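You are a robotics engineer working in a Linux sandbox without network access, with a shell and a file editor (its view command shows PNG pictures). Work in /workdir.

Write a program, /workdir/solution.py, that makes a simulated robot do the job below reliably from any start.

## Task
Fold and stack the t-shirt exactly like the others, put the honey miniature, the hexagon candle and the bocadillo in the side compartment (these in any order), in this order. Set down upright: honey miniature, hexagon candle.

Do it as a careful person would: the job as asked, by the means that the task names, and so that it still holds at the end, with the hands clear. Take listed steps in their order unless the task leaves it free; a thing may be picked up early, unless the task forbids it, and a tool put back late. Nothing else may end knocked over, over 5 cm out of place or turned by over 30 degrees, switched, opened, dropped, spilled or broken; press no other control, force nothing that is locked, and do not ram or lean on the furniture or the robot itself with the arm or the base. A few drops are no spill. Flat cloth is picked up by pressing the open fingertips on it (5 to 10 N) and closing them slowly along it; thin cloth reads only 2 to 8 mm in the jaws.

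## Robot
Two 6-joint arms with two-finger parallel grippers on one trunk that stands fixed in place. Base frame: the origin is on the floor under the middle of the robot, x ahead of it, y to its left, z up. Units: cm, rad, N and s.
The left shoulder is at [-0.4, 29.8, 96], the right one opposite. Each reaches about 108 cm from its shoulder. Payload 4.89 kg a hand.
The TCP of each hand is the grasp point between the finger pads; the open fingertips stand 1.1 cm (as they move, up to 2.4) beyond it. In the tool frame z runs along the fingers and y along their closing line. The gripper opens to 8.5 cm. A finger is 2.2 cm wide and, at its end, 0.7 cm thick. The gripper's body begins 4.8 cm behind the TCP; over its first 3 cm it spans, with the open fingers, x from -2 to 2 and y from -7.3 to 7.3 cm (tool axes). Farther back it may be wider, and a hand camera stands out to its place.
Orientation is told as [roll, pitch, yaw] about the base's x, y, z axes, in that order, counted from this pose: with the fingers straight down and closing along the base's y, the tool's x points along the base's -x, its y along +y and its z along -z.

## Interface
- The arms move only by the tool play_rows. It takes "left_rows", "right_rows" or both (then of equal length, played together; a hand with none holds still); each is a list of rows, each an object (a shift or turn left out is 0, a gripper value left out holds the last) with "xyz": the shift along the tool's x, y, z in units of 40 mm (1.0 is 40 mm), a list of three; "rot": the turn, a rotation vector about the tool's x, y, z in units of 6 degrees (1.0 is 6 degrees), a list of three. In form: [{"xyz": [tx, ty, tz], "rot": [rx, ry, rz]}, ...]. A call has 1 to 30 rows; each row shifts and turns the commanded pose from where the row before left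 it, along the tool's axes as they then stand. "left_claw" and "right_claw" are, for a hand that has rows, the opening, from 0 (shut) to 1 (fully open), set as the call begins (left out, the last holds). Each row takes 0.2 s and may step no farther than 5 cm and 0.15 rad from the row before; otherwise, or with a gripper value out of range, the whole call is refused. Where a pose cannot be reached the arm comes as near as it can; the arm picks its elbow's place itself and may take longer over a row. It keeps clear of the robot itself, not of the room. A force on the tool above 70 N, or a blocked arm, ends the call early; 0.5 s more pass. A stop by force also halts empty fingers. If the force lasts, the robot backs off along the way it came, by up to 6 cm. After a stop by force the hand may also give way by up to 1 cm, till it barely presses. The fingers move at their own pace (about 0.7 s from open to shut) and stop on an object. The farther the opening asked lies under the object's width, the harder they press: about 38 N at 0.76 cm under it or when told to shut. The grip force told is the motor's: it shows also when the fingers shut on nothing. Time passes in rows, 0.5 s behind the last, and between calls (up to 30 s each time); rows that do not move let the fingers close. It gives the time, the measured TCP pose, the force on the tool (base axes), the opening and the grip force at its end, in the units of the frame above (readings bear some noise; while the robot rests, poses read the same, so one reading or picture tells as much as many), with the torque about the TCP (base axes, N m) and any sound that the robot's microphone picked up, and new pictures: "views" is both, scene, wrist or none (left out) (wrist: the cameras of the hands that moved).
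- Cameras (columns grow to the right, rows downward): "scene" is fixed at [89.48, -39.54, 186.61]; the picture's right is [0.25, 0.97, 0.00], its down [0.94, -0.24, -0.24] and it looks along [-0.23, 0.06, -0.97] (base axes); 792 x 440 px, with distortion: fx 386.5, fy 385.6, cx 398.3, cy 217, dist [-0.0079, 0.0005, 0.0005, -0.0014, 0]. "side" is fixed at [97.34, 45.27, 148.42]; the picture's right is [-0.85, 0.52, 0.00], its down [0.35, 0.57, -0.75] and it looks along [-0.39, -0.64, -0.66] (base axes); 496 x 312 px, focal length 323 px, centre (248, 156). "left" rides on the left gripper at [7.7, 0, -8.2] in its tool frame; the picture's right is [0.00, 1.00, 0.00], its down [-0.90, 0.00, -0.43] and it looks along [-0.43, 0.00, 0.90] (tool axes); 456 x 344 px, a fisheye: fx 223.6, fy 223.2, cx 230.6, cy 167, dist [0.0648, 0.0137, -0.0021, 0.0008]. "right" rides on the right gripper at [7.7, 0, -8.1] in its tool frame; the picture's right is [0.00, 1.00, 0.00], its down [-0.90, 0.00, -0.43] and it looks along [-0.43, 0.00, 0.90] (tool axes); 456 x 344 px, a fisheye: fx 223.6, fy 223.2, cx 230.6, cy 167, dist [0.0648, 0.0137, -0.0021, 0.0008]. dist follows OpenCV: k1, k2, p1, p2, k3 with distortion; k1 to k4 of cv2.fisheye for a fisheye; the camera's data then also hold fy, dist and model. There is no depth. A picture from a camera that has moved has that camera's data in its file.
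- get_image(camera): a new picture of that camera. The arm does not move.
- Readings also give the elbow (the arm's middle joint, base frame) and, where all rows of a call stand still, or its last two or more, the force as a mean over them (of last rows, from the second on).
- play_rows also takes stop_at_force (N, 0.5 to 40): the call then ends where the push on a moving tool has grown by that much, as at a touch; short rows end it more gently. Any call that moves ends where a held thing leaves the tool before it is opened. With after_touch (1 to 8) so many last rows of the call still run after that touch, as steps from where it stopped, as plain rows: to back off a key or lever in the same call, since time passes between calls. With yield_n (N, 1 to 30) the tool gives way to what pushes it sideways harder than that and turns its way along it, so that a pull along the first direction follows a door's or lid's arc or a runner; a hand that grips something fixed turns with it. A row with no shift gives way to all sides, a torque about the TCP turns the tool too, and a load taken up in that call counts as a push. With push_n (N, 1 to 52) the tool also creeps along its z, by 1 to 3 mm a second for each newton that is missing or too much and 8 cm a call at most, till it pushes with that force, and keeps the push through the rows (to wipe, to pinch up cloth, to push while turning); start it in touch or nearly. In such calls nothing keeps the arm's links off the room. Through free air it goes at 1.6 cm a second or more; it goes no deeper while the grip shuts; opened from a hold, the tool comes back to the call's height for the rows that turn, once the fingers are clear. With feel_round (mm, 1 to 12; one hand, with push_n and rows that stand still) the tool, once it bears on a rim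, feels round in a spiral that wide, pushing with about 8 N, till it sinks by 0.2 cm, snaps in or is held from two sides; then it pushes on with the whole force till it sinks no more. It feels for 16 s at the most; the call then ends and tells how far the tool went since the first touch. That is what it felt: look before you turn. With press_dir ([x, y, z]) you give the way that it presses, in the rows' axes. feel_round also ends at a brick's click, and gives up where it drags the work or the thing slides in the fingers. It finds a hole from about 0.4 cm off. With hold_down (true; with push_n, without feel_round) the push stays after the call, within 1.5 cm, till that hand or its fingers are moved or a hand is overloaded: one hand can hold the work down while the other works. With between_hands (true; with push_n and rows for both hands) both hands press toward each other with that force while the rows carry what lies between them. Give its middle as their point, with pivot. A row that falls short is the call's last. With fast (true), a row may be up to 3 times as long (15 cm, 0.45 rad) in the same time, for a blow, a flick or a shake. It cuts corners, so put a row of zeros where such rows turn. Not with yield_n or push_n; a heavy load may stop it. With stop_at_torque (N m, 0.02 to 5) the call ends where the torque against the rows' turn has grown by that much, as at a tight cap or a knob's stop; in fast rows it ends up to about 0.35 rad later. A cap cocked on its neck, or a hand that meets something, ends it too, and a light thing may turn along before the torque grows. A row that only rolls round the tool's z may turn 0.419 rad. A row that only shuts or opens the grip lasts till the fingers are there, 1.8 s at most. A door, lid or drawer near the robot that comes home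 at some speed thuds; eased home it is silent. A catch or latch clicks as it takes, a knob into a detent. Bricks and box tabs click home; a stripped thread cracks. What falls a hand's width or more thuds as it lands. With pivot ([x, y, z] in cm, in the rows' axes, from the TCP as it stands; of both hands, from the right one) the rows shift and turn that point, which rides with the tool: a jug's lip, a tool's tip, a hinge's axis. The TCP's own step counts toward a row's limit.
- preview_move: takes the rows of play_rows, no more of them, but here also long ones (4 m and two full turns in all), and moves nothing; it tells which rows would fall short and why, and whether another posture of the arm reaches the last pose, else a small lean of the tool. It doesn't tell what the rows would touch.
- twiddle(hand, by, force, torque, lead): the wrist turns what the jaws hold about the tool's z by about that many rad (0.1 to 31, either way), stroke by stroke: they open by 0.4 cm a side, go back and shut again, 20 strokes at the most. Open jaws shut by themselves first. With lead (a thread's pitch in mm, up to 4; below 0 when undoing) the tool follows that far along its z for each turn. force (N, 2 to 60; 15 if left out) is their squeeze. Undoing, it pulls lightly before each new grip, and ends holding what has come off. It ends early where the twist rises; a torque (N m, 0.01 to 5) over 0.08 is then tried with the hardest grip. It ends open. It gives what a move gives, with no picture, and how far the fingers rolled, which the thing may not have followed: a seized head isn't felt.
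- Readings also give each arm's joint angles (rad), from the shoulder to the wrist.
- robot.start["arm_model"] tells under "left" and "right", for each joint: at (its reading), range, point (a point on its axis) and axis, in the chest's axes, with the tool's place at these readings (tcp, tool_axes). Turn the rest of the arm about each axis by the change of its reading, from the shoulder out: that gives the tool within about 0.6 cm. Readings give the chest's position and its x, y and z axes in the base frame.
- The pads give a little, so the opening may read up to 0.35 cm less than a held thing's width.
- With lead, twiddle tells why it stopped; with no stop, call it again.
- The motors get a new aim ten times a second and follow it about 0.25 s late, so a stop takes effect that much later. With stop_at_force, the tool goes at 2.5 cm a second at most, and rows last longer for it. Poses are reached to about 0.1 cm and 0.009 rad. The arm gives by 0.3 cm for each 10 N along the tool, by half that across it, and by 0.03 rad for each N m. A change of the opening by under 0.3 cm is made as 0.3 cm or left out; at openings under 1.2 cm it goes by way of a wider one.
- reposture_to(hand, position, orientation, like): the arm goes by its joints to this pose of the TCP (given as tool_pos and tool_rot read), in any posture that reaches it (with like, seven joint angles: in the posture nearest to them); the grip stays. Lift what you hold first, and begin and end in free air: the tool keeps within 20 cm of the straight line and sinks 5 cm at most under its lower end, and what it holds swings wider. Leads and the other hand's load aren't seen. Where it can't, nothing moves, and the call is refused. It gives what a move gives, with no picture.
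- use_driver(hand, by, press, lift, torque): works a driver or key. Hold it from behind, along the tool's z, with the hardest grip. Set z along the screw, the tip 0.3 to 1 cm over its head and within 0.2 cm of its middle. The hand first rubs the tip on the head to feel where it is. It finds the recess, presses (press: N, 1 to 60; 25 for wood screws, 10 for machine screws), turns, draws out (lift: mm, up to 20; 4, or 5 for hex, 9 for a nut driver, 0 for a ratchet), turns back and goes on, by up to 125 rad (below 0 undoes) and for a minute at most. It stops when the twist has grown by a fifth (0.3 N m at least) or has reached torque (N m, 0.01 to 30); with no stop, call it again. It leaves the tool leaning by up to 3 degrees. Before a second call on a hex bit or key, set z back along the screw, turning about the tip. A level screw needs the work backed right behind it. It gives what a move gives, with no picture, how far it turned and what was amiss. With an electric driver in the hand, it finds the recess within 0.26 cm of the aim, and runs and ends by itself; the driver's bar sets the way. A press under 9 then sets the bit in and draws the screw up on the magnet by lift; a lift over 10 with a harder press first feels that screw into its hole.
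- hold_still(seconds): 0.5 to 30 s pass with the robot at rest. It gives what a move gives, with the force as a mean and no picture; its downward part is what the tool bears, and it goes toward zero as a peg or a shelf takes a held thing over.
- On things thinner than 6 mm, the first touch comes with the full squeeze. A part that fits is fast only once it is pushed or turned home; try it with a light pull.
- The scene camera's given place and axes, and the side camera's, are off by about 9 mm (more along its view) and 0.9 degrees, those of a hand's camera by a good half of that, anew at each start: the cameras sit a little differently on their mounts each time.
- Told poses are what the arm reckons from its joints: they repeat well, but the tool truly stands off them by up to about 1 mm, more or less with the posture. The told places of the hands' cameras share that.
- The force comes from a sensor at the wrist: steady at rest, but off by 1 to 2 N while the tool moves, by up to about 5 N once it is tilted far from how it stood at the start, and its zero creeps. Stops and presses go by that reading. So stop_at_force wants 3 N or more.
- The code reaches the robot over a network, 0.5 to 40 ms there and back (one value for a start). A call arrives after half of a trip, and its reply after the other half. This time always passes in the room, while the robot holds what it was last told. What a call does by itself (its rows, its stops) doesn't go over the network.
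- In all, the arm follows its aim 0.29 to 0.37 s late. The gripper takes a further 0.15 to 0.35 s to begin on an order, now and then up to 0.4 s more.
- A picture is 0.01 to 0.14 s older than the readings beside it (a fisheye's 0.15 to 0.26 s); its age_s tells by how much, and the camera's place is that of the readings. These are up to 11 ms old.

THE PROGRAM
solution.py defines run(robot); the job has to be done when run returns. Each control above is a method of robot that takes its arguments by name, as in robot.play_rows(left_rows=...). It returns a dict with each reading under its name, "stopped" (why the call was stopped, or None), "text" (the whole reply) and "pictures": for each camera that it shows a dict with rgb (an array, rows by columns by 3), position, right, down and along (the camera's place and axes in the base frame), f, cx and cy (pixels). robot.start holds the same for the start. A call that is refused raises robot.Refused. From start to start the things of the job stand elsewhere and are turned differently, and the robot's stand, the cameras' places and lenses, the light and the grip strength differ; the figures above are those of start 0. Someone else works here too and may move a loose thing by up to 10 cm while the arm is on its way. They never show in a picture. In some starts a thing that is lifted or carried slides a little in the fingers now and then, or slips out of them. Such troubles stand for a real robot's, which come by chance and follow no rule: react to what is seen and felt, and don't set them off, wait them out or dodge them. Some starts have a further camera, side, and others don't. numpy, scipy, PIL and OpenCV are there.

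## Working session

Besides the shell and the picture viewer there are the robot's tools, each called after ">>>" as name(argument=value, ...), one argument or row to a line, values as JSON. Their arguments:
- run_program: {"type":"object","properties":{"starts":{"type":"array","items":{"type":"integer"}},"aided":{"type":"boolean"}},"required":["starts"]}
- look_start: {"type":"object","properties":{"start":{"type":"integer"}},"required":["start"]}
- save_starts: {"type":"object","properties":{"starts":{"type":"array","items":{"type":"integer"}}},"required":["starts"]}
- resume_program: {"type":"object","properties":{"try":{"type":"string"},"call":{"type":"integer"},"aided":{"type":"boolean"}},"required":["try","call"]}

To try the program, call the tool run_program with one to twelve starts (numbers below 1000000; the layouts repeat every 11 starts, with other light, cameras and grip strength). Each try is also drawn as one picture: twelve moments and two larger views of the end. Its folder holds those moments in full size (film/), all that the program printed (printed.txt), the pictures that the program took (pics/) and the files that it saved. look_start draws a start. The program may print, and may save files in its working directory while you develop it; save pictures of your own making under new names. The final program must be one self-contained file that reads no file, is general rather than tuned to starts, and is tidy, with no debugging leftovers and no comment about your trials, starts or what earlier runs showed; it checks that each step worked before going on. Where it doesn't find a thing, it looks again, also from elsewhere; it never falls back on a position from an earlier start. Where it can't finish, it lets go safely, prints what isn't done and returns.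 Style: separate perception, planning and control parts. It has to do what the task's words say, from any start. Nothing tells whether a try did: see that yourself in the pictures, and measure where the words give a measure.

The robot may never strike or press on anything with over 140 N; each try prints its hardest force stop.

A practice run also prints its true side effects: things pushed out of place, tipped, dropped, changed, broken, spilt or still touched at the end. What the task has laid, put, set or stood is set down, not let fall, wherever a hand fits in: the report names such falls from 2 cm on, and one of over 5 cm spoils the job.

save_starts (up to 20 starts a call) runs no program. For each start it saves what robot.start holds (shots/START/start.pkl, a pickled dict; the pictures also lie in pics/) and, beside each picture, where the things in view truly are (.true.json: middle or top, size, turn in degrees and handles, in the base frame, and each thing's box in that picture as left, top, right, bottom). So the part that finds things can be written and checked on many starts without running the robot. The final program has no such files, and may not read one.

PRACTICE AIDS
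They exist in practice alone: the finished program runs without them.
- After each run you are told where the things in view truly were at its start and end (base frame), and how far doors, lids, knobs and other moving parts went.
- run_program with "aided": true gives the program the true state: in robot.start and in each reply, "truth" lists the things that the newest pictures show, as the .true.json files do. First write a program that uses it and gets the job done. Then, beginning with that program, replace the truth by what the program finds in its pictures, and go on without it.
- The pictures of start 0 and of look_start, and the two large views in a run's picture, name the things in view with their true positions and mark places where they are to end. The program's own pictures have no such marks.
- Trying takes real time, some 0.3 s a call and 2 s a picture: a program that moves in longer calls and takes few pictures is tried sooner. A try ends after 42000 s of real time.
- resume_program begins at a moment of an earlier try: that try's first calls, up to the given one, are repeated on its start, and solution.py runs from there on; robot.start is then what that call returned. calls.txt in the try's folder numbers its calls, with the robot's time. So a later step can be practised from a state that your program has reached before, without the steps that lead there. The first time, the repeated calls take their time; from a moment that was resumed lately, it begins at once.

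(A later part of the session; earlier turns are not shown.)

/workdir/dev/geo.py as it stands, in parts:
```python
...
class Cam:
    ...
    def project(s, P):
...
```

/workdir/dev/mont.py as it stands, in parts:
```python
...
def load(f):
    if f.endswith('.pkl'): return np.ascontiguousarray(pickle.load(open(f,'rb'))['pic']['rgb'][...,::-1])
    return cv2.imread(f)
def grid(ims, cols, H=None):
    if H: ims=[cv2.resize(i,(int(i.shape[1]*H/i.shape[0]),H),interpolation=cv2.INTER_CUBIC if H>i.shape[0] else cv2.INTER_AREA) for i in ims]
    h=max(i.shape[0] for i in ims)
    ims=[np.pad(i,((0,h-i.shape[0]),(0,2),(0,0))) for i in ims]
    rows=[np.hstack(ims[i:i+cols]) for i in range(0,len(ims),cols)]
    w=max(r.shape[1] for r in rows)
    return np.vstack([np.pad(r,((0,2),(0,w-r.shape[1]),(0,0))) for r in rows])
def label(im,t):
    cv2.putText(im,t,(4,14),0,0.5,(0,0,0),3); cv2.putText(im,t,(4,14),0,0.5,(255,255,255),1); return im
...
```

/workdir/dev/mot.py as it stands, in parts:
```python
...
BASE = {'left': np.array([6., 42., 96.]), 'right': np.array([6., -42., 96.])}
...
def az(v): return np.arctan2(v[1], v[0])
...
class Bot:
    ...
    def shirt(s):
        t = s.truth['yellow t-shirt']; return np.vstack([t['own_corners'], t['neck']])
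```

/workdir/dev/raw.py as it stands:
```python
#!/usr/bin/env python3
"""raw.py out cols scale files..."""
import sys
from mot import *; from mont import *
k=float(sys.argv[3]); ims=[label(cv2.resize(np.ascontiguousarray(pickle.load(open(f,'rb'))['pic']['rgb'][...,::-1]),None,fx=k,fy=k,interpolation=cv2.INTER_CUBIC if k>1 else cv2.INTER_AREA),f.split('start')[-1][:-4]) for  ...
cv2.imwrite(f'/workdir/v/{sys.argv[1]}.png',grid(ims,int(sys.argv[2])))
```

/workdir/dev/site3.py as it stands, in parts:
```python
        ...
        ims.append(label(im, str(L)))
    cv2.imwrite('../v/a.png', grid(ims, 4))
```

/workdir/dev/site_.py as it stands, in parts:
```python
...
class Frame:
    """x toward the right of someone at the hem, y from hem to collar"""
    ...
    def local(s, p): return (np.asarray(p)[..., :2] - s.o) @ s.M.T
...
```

View /workdir/v/a.png

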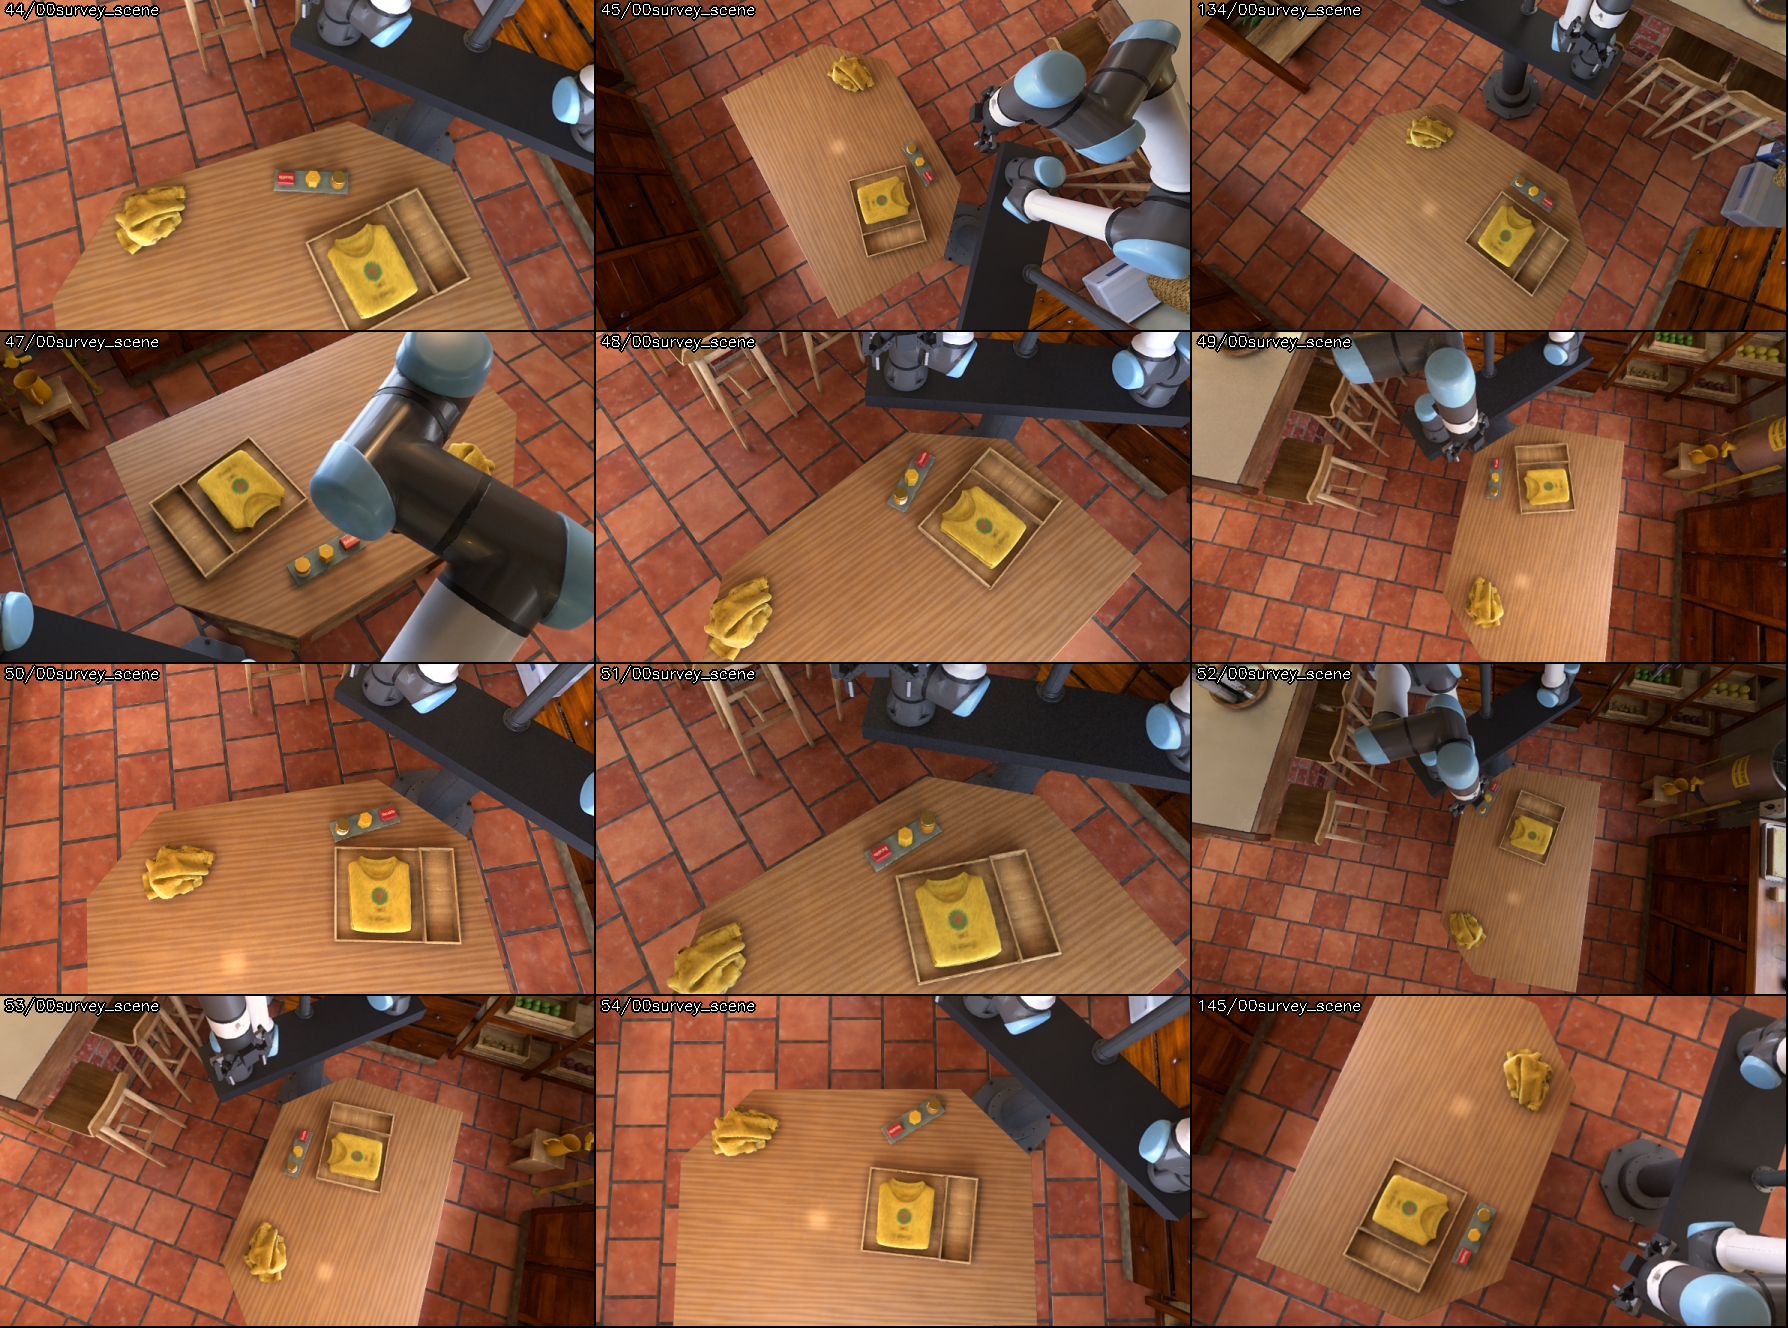

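View /workdir/v/b.png

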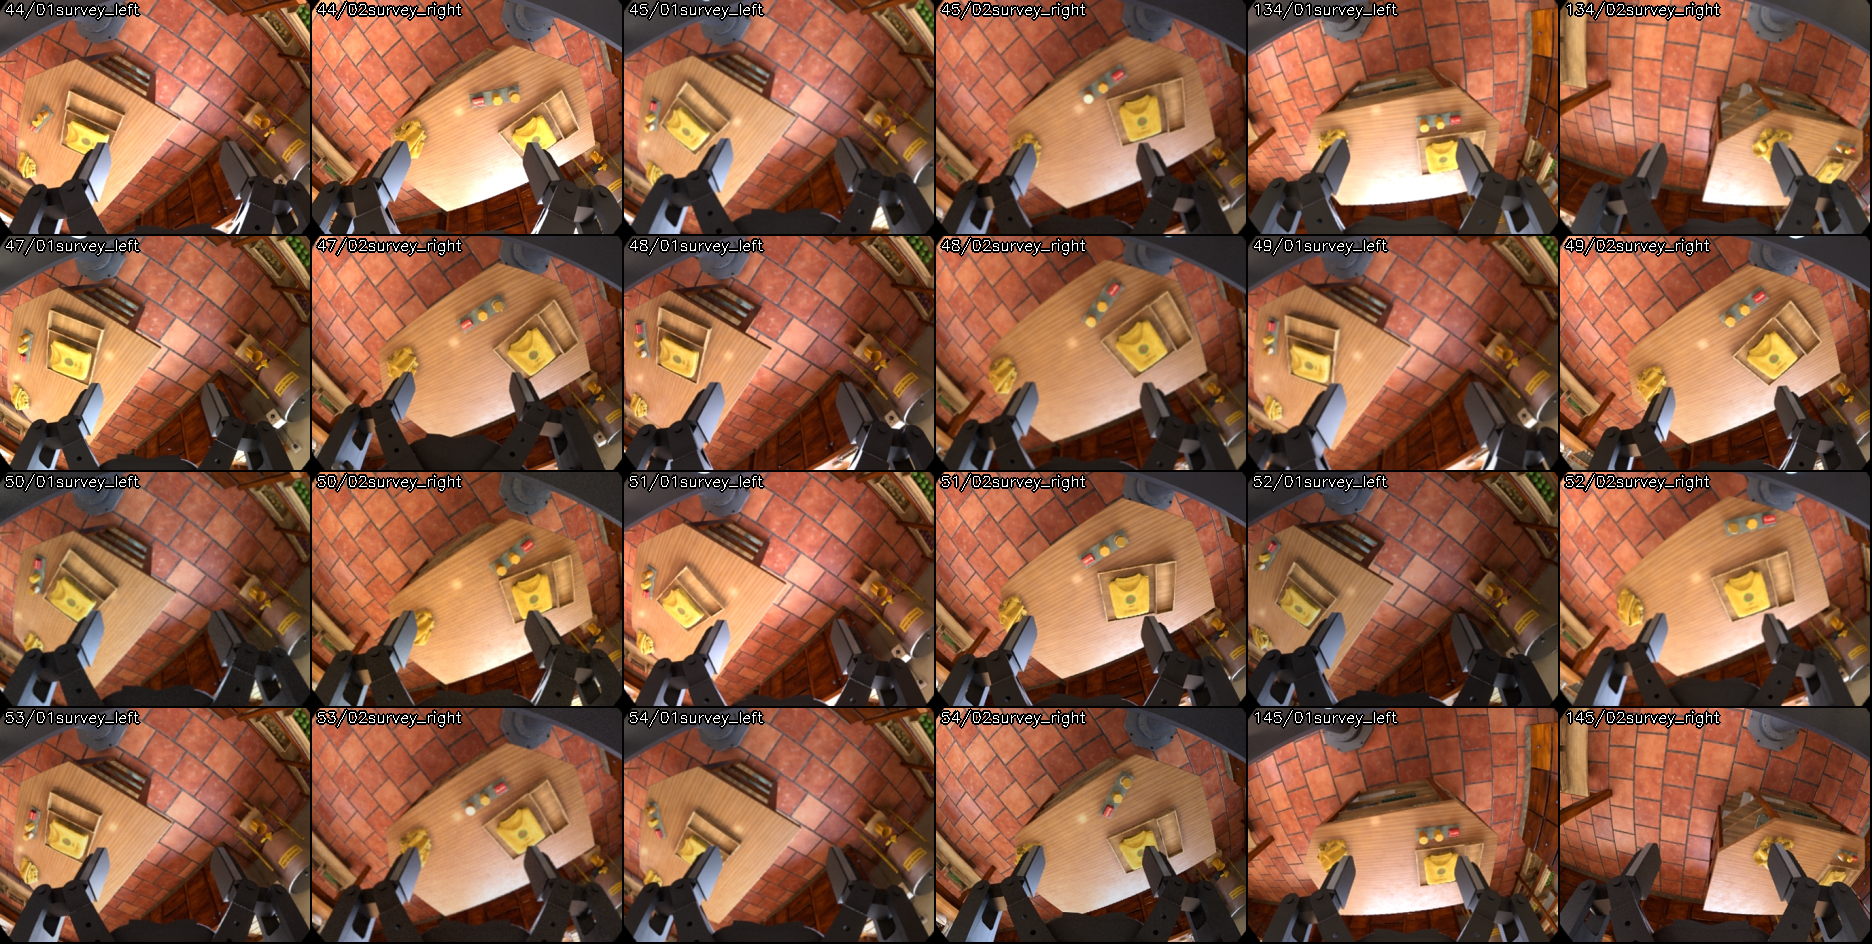

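```bash
cd /workdir/dev; python raw.py a 4 1 ../runs/013_start45/{03,04,05,06,07,08,09,10,11,12,14,15}*.pkl; grep -h "grip " ../runs/012_start*/log.txt | awk '{printf "%s/%s ", $2,$3}'; grep -h "down" ../runs/012_start*/log.txt | awk '{printf "%s ", $2}'
```

```text
4.2/17.7 3.64/18.3 3.39/17.0 3.39/22.4 3.65/22.2 4.19/22.5 3.4/18.7 3.63/18.8 4.19/19.1 3.4/21.8 3.64/21.2 4.2/22.2 4.22/18.3 3.65/19.1 3.38/18.8 3.38/19.0 3.39/18.7 3.65/16.4 4.19/17.2 3.41/20.0 3.65/20.2 4.2/20.2 4.2/18.0 3.64/19.3 3.39/16.7 4.2/18.8 3.64/19.5 3.41/18.8 0.01 0.02 0.05 0.1 -0.04 -0.05 0.03 0.08 0.01 -0.0 0.01 0.06 0.03 -0.04 -0.39 -0.08 0.05 0.09 -0.04 -0.04 0.09 -0.0 -0.01 0.1 0.15 0.23 0.02 
```

View /workdir/v/a.png

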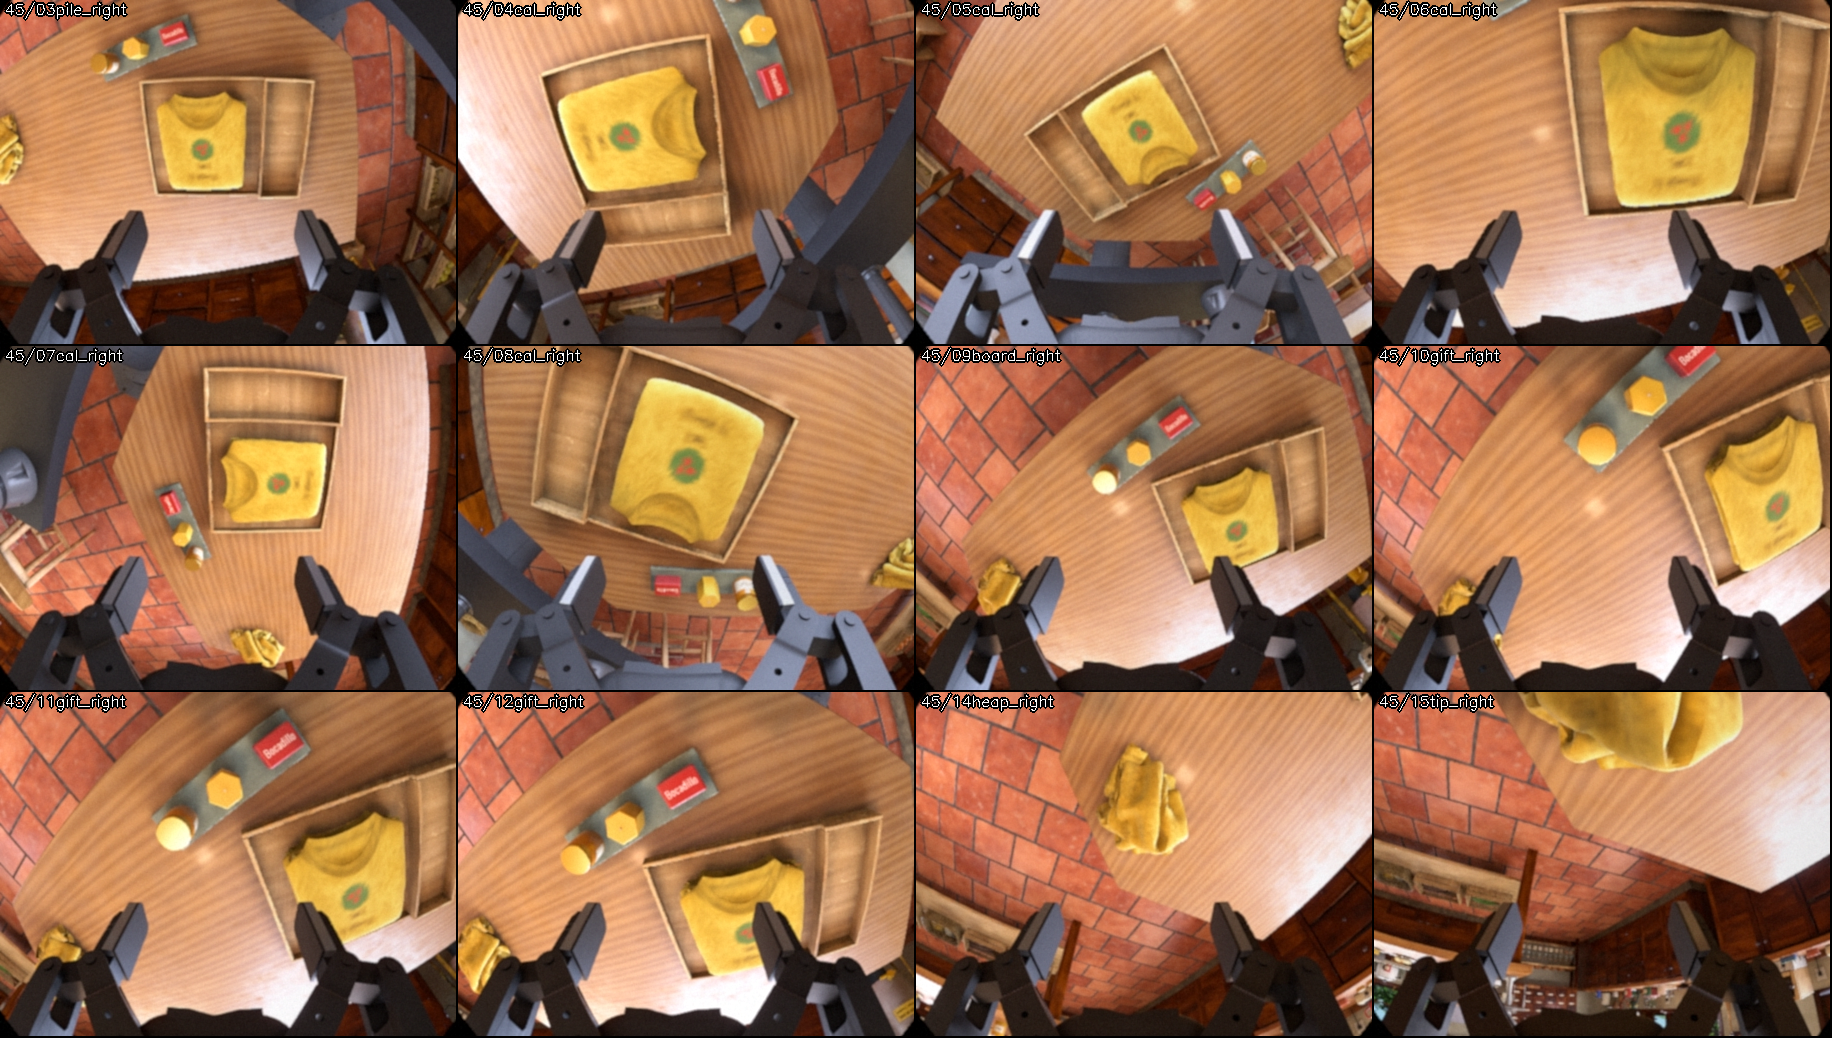

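```bash
cd /workdir/dev; cat > t20.py <<'E'
from mot import *; from mont import *; from site_ import Frame; import glob
ims=[]
for s in (44,45,134,47,48,49,50,51,52,53,54,145):
    d=pickle.load(open(glob.glob(f'../runs/013_start{s}/*heap*.pkl')[0],'rb')); C=Cam(d['pic']); t=[t for t in d['truth'] if t['name']=='yellow t-shirt'][0]
    c=np.array(t['centre']); k=np.vstack([t['own_corners'],t['neck']]); a=az(k[3]-c); F=Frame(c,a); res=12; xs=np.arange(-16,16,1/res)
    P=F(np.stack(np.meshgrid(xs,-xs),-1)); uv=C.project(np.concatenate([P,np.full(P.shape[:2]+(1,),74.8)],-1)).astype(np.float32)
    im=np.ascontiguousarray(cv2.remap(C.rgb,uv[...,0],uv[...,1],cv2.INTER_CUBIC)[...,::-1]); g=lambda p: tuple(np.round((F.local(p)*[1,-1]+16)*res).astype(int))
    for i,p in enumerate(k): cv2.circle(im,g(p),3,(255,0,0),-1); cv2.putText(im,str(i),g(p),0,.5,(255,0,0),1)
    cv2.line(im,g(c),g(C.pos),(0,0,0),1); ims.append(label(im,f'{s} {np.degrees(a):.0f} r{np.linalg.norm(k[3,:2]-BASE["right"][:2]):.0f}'))
cv2.imwrite('../v/a.png',grid(ims,4))
E
python t20.py
```

```text
(no output)
```

View /workdir/v/a.png

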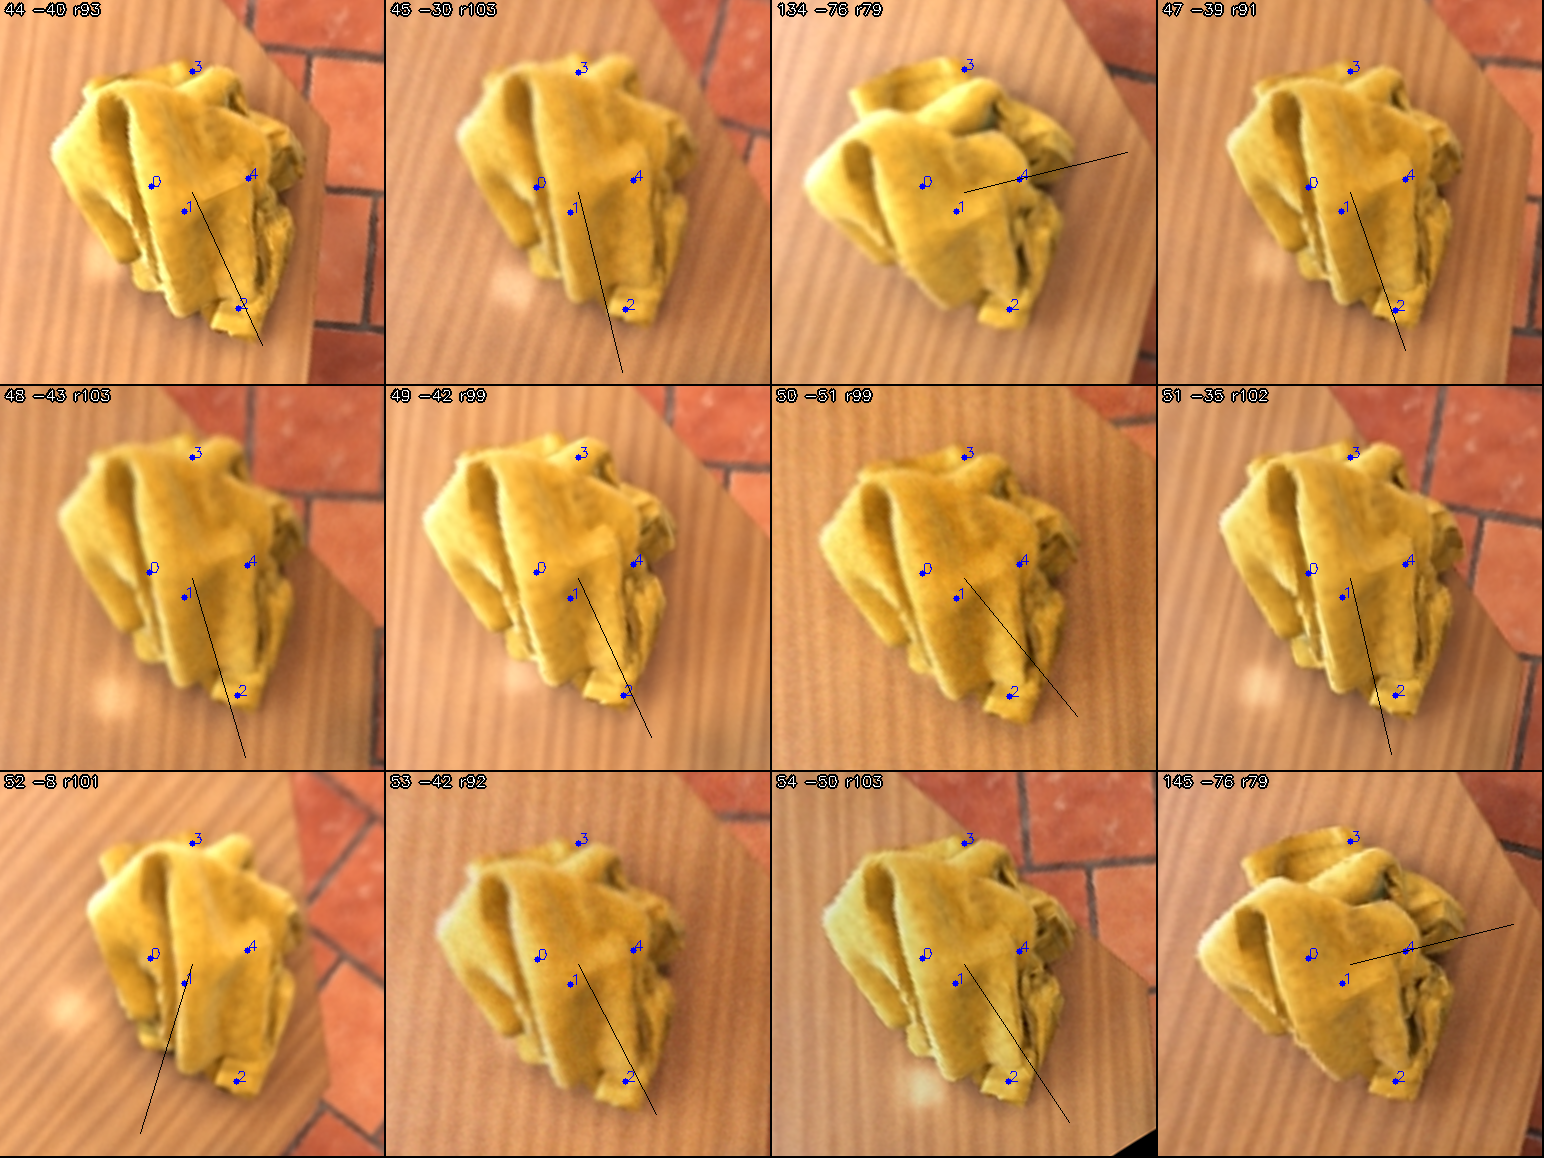

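```bash
cd /workdir/dev; cat ../runs/012_start27/log.txt | cut -c1-230 | head -70; python - <<'E'
import pickle,glob
d=pickle.load(open(glob.glob('../runs/012_start27/*heap*.pkl')[0],'rb')); print([t for t in d['truth'] if t['name']=='yellow t-shirt'][0])
E
```

```text
{'xs': 15.5, 'ws': 3, 'deep': 1.7, 'roll': 0.1, 'ul': 0.9, 'off': 3.5, 'la': 10.2, 'lean': 1.0, 'over': 3, 'wa': 4.5, 'hem': 9.0, 'hd': 1, 'p1': 5.0, 'p2': -8.6, 'u0': 9, 'tl': 19, 'air': 1.57, 'uo': 1.2}
pile [ 62.5 -12.3] 240.00000000000003 site [ 72. -48.] 228.00000000000003
   press r 74.68 6.0
#10 [14.9s r433]   shut L[48.3  3.7] z112.03 F[ 6.  -0.8 -3.8] w8.51 R[ 99.3 -76.1] z75.04 F[1.4 1.2 7.8] w0.26 
#11 [19.7s r671] hung L[48.3  3.7] z112.02 F[ 5.6 -1.1 -3.3] w8.51 R[ 74. -27.] z154.98 F[ 0.6 -0.8 -1.6] w0.26 
  hang [  0.6  -5.  -34.8] [  5.1   0.2 -50.2] [ -2.3  -1.8 -47.4] [-0.1  0.   0.1] [ -1.4  -4.1 -25.2]
  hang [  0.4  -5.  -34.8] [  4.7   0.4 -50.3] [ -2.5  -1.7 -47.4] [ 0.  -0.1  0. ] [ -1.5  -4.1 -25.2]
  jaws [-0.5  2.1 -1.3]
#18 [32.3s r1138] air grasp L[ 79.2 -28.8] z106.01 F[ 5.5  0.1 -6.6] w0.26 R[ 74. -27.] z154.96 F[ 0.8 -0.9 -1.9] w0.26 
#19 [35.7s r1279] level L[ 56.  -19.2] z112.96 F[ 4.   0.3 -4.2] w0.26 R[ 67.2 -62.7] z109.05 F[ 0.7  0.1 -0.4] w0.26 
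   stretch 46.5 0.3
   stretch 48.0 1.08
   stretch 49.5 1.71
  == diag [-6.5 40.7 19.7] [14.4 42.2 39.2] [ 3.4 47.4 12.8] [-38.   42.5  34.6] [-21.2  45.1  16. ] top 42.2
#25 [42.0s r1470] laid L[85.9 -9.6] z80.90 F[ 2.5 -1.  -2.4] w0.26 R[ 93.3 -57.9] z77.41 F[ 0.2  0.2 -0.4] w0.26 
  == laid [ 9.7 26.6  0.2] [14.9  3.7  0.3] [23.4 32.8  2.4] [-23.7  34.    0.9] [ 0.8 42.2  0.3] top 3.2
collar 0.2 [ 0.4 41.2] -0.05 free [ 0.4 41.2] hem0 [10.1 27.9]
way {'left': np.float64(15.5), 'right': np.float64(15.5)} [-0.8  0.1 -0.1] [ 2.4 -0.1  0.1] dev 8.881784197001252e-16 8.881784197001252e-16
   press l 74.65 1.3 r 74.64 2.8
   press l 74.65 5.9 r 74.64 4.3
#34 [55.4s r1639]   shut L[ 63.1 -34.6] z74.80 F[ 1.9 -0.2  5.3] w0.2 R[ 85.  -56.4] z74.71 F[0.8 0.7 5.5] w0.23 
#35 [59.4s r1781] over pile L[ 47.9 -20.1] z121.52 F[ 3.8 -0.8 -1.1] w0.2 R[ 74.7 -35.6] z121.56 F[-0.3  0.5 -0.1] w0.2 
   stretch 32.0 0.45
   stretch 33.0 0.82
   stretch 34.0 1.76
  == sh [-19.   11.2   5.1] [7.6 9.2 5.3] [13.  10.1 34.2] [-25.8  10.1  34.8] [-6.6 16.3 44.8] top 46.5
  == u [-18.8   5.9  -4.5] [7.3 9.  1.1] [ 15.4 -13.9   9.5] [-26.1 -15.8  10. ] [-6.7 -9.3 19.1] top 20.9
#44 [69.3s r2007] half laid L[ 51.2 -11.7] z81.12 F[ 3.4 -4.   0.7] w0.2 R[ 80.3 -28.5] z81.15 F[-0.5  0.3 -0.5] w0.2 
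  == half [-18.7   6.4  -4.5] [7.3 9.  1.1] [15.4 -1.9 -2.5] [-28.4   3.   -3.9] [-5.5  9.4  0.7] top 4.2
[15.3 -3.5] [ 7.6 10. ] [-28.4   3. ] [-21.   -9.1] [-2.2, 1.4, -3.9, -2.8] 0.51
   press l 79.58 4.1 r 79.60 8.1
#54 [81.2s r2175]   shut L[63.9 -3.2] z79.92 F[1.6 0.7 6.9] w0.4 R[ 57.  -14.9] z79.95 F[-0.5  0.   9.7] w0.76 
#55 [84.2s r2263] line A L[59.  -0.4] z114.09 F[ 0.3  0.9 -1.4] w0.4 R[ 52.2 -12.2] z114.20 F[ 0.8  0.5 -0.9] w0.69 
   stretch 14.4 1.95
  == a [10.1  7.7 10.1] [10.3  9.  30.8] [13.4 -2.  25.1] [4.9 2.5 3.2] [ 8.1  9.6 27.8] top 37.0
  == z [-0.5  8.1  2.1] [-11.5   8.9  14.9] [-8.5 -1.9  8.6] [4.5 3.4 0.2] [-12.9   9.8  12.1] top 21.1
#62 [91.0s r2447] z laid L[60.  -0.6] z81.48 F[ 5.6 -2.8 -2.7] w0.4 R[ 52.9 -12.9] z81.48 F[ 1.1  0.3 -0.6] w0.63 
[-2.1  0.8 -0.7] [ 1.   1.  -0.3]
  == done [0.8 8.4 0.2] [5.6 9.1 0.4] [ 3.9 -2.1  0.9] [4.5 3.4 0.1] [1.1 9.7 0.7] top 4.4
[  9.1 -10.3] [ 8.1 10.7] [-8.6  9.9] [ -7.1 -10.1] [2.7, 0.6, 1.6, 2.1] 0.28
#73 [99.8s r2545] pat L[60.4 -1.3] z80.78 F[-0.5  0.6 -0.8] w3.04 R[ 53.1 -13.9] z80.85 F[-0.1  0.   1. ] w3.0 
  == pat [0.8 8.4 0.2] [5.6 9.1 0.4] [ 3.9 -2.1  0.9] [4.5 3.4 0.1] [1.1 9.7 0.6] top 4.3
#77 [104.9s r2627] pat L[72.8 -8.4] z80.81 F[ 0.2  1.4 -0.4] w3.04 R[ 65.5 -21.1] z80.77 F[0.1 0.4 0.2] w3.0 
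  == pat [0.7 8.4 0.2] [5.6 9.1 0.4] [ 3.9 -2.1  0.9] [4.5 3.4 0.1] [1.  9.7 0.6] top 3.5
  == done2 [0.7 8.4 0.2] [5.6 9.1 0.4] [ 3.9 -2.1  0.9] [4.5 3.4 0.1] [1.  9.7 0.6] top 3.5
[10.  -9.6] [ 8.1 10.6] [-8.7 10. ] [ -7.2 -10.4] [1.3, 0.0, 1.4, 1.1] 0.29
{'name': 'bocadillo', 'centre': [38.1, -26.4, 76.6], 'size': [5.0, 3.4, 2.6], 'yaw': 140.0, 'tilt': 0, 'foot_top_z': [75.3, 77.9]}
   grip 3.4 18.7
   down 0.03
{'name': 'hexagon candle', 'centre': [44.2, -31.5, 77.8], 'size': [4.2, 3.6, 5.0], 'yaw': 140.0, 'tilt': 0, 'foot_top_z': [75.3, 80.3]}
   grip 3.63 18.8
   down 0.08
{'name': 'honey miniature', 'centre': [49.8, -36.1, 78.1], 'size': [4.2, 4.2, 5.7], 'yaw': 140.0, 'tilt': 0, 'foot_top_z': [75.3, 81.0]}
   grip 4.19 19.1
   down 0.01
#112 [154.1s r2789] end L[35.1 62. ] z111.86 F[-0.3 -0.4  0.3] w8.51 R[45.  -5.6] z108.06 F[ 0.2  0.4 -1. ] w8.51 
{'name': 'yellow t-shirt', 'centre': [91.8, -69.5, 77.7], 'corners': [[79.9, -65.2, 74.8], [88.4, -78.7, 74.6], [102.7, -72.5, 75.3], [95.2, -62.5, 81.0]], 'top_z': 85.0, 'own_corners': [[94.5, -67.2, 74.7], [91.0, -67.9, 74.6], [82.0, -65.8, 74.6], [99.3, -76.2, 75.0]], 'lies_open': 0.19, 'neck': [89.6, -73.7, 74.7]}
```

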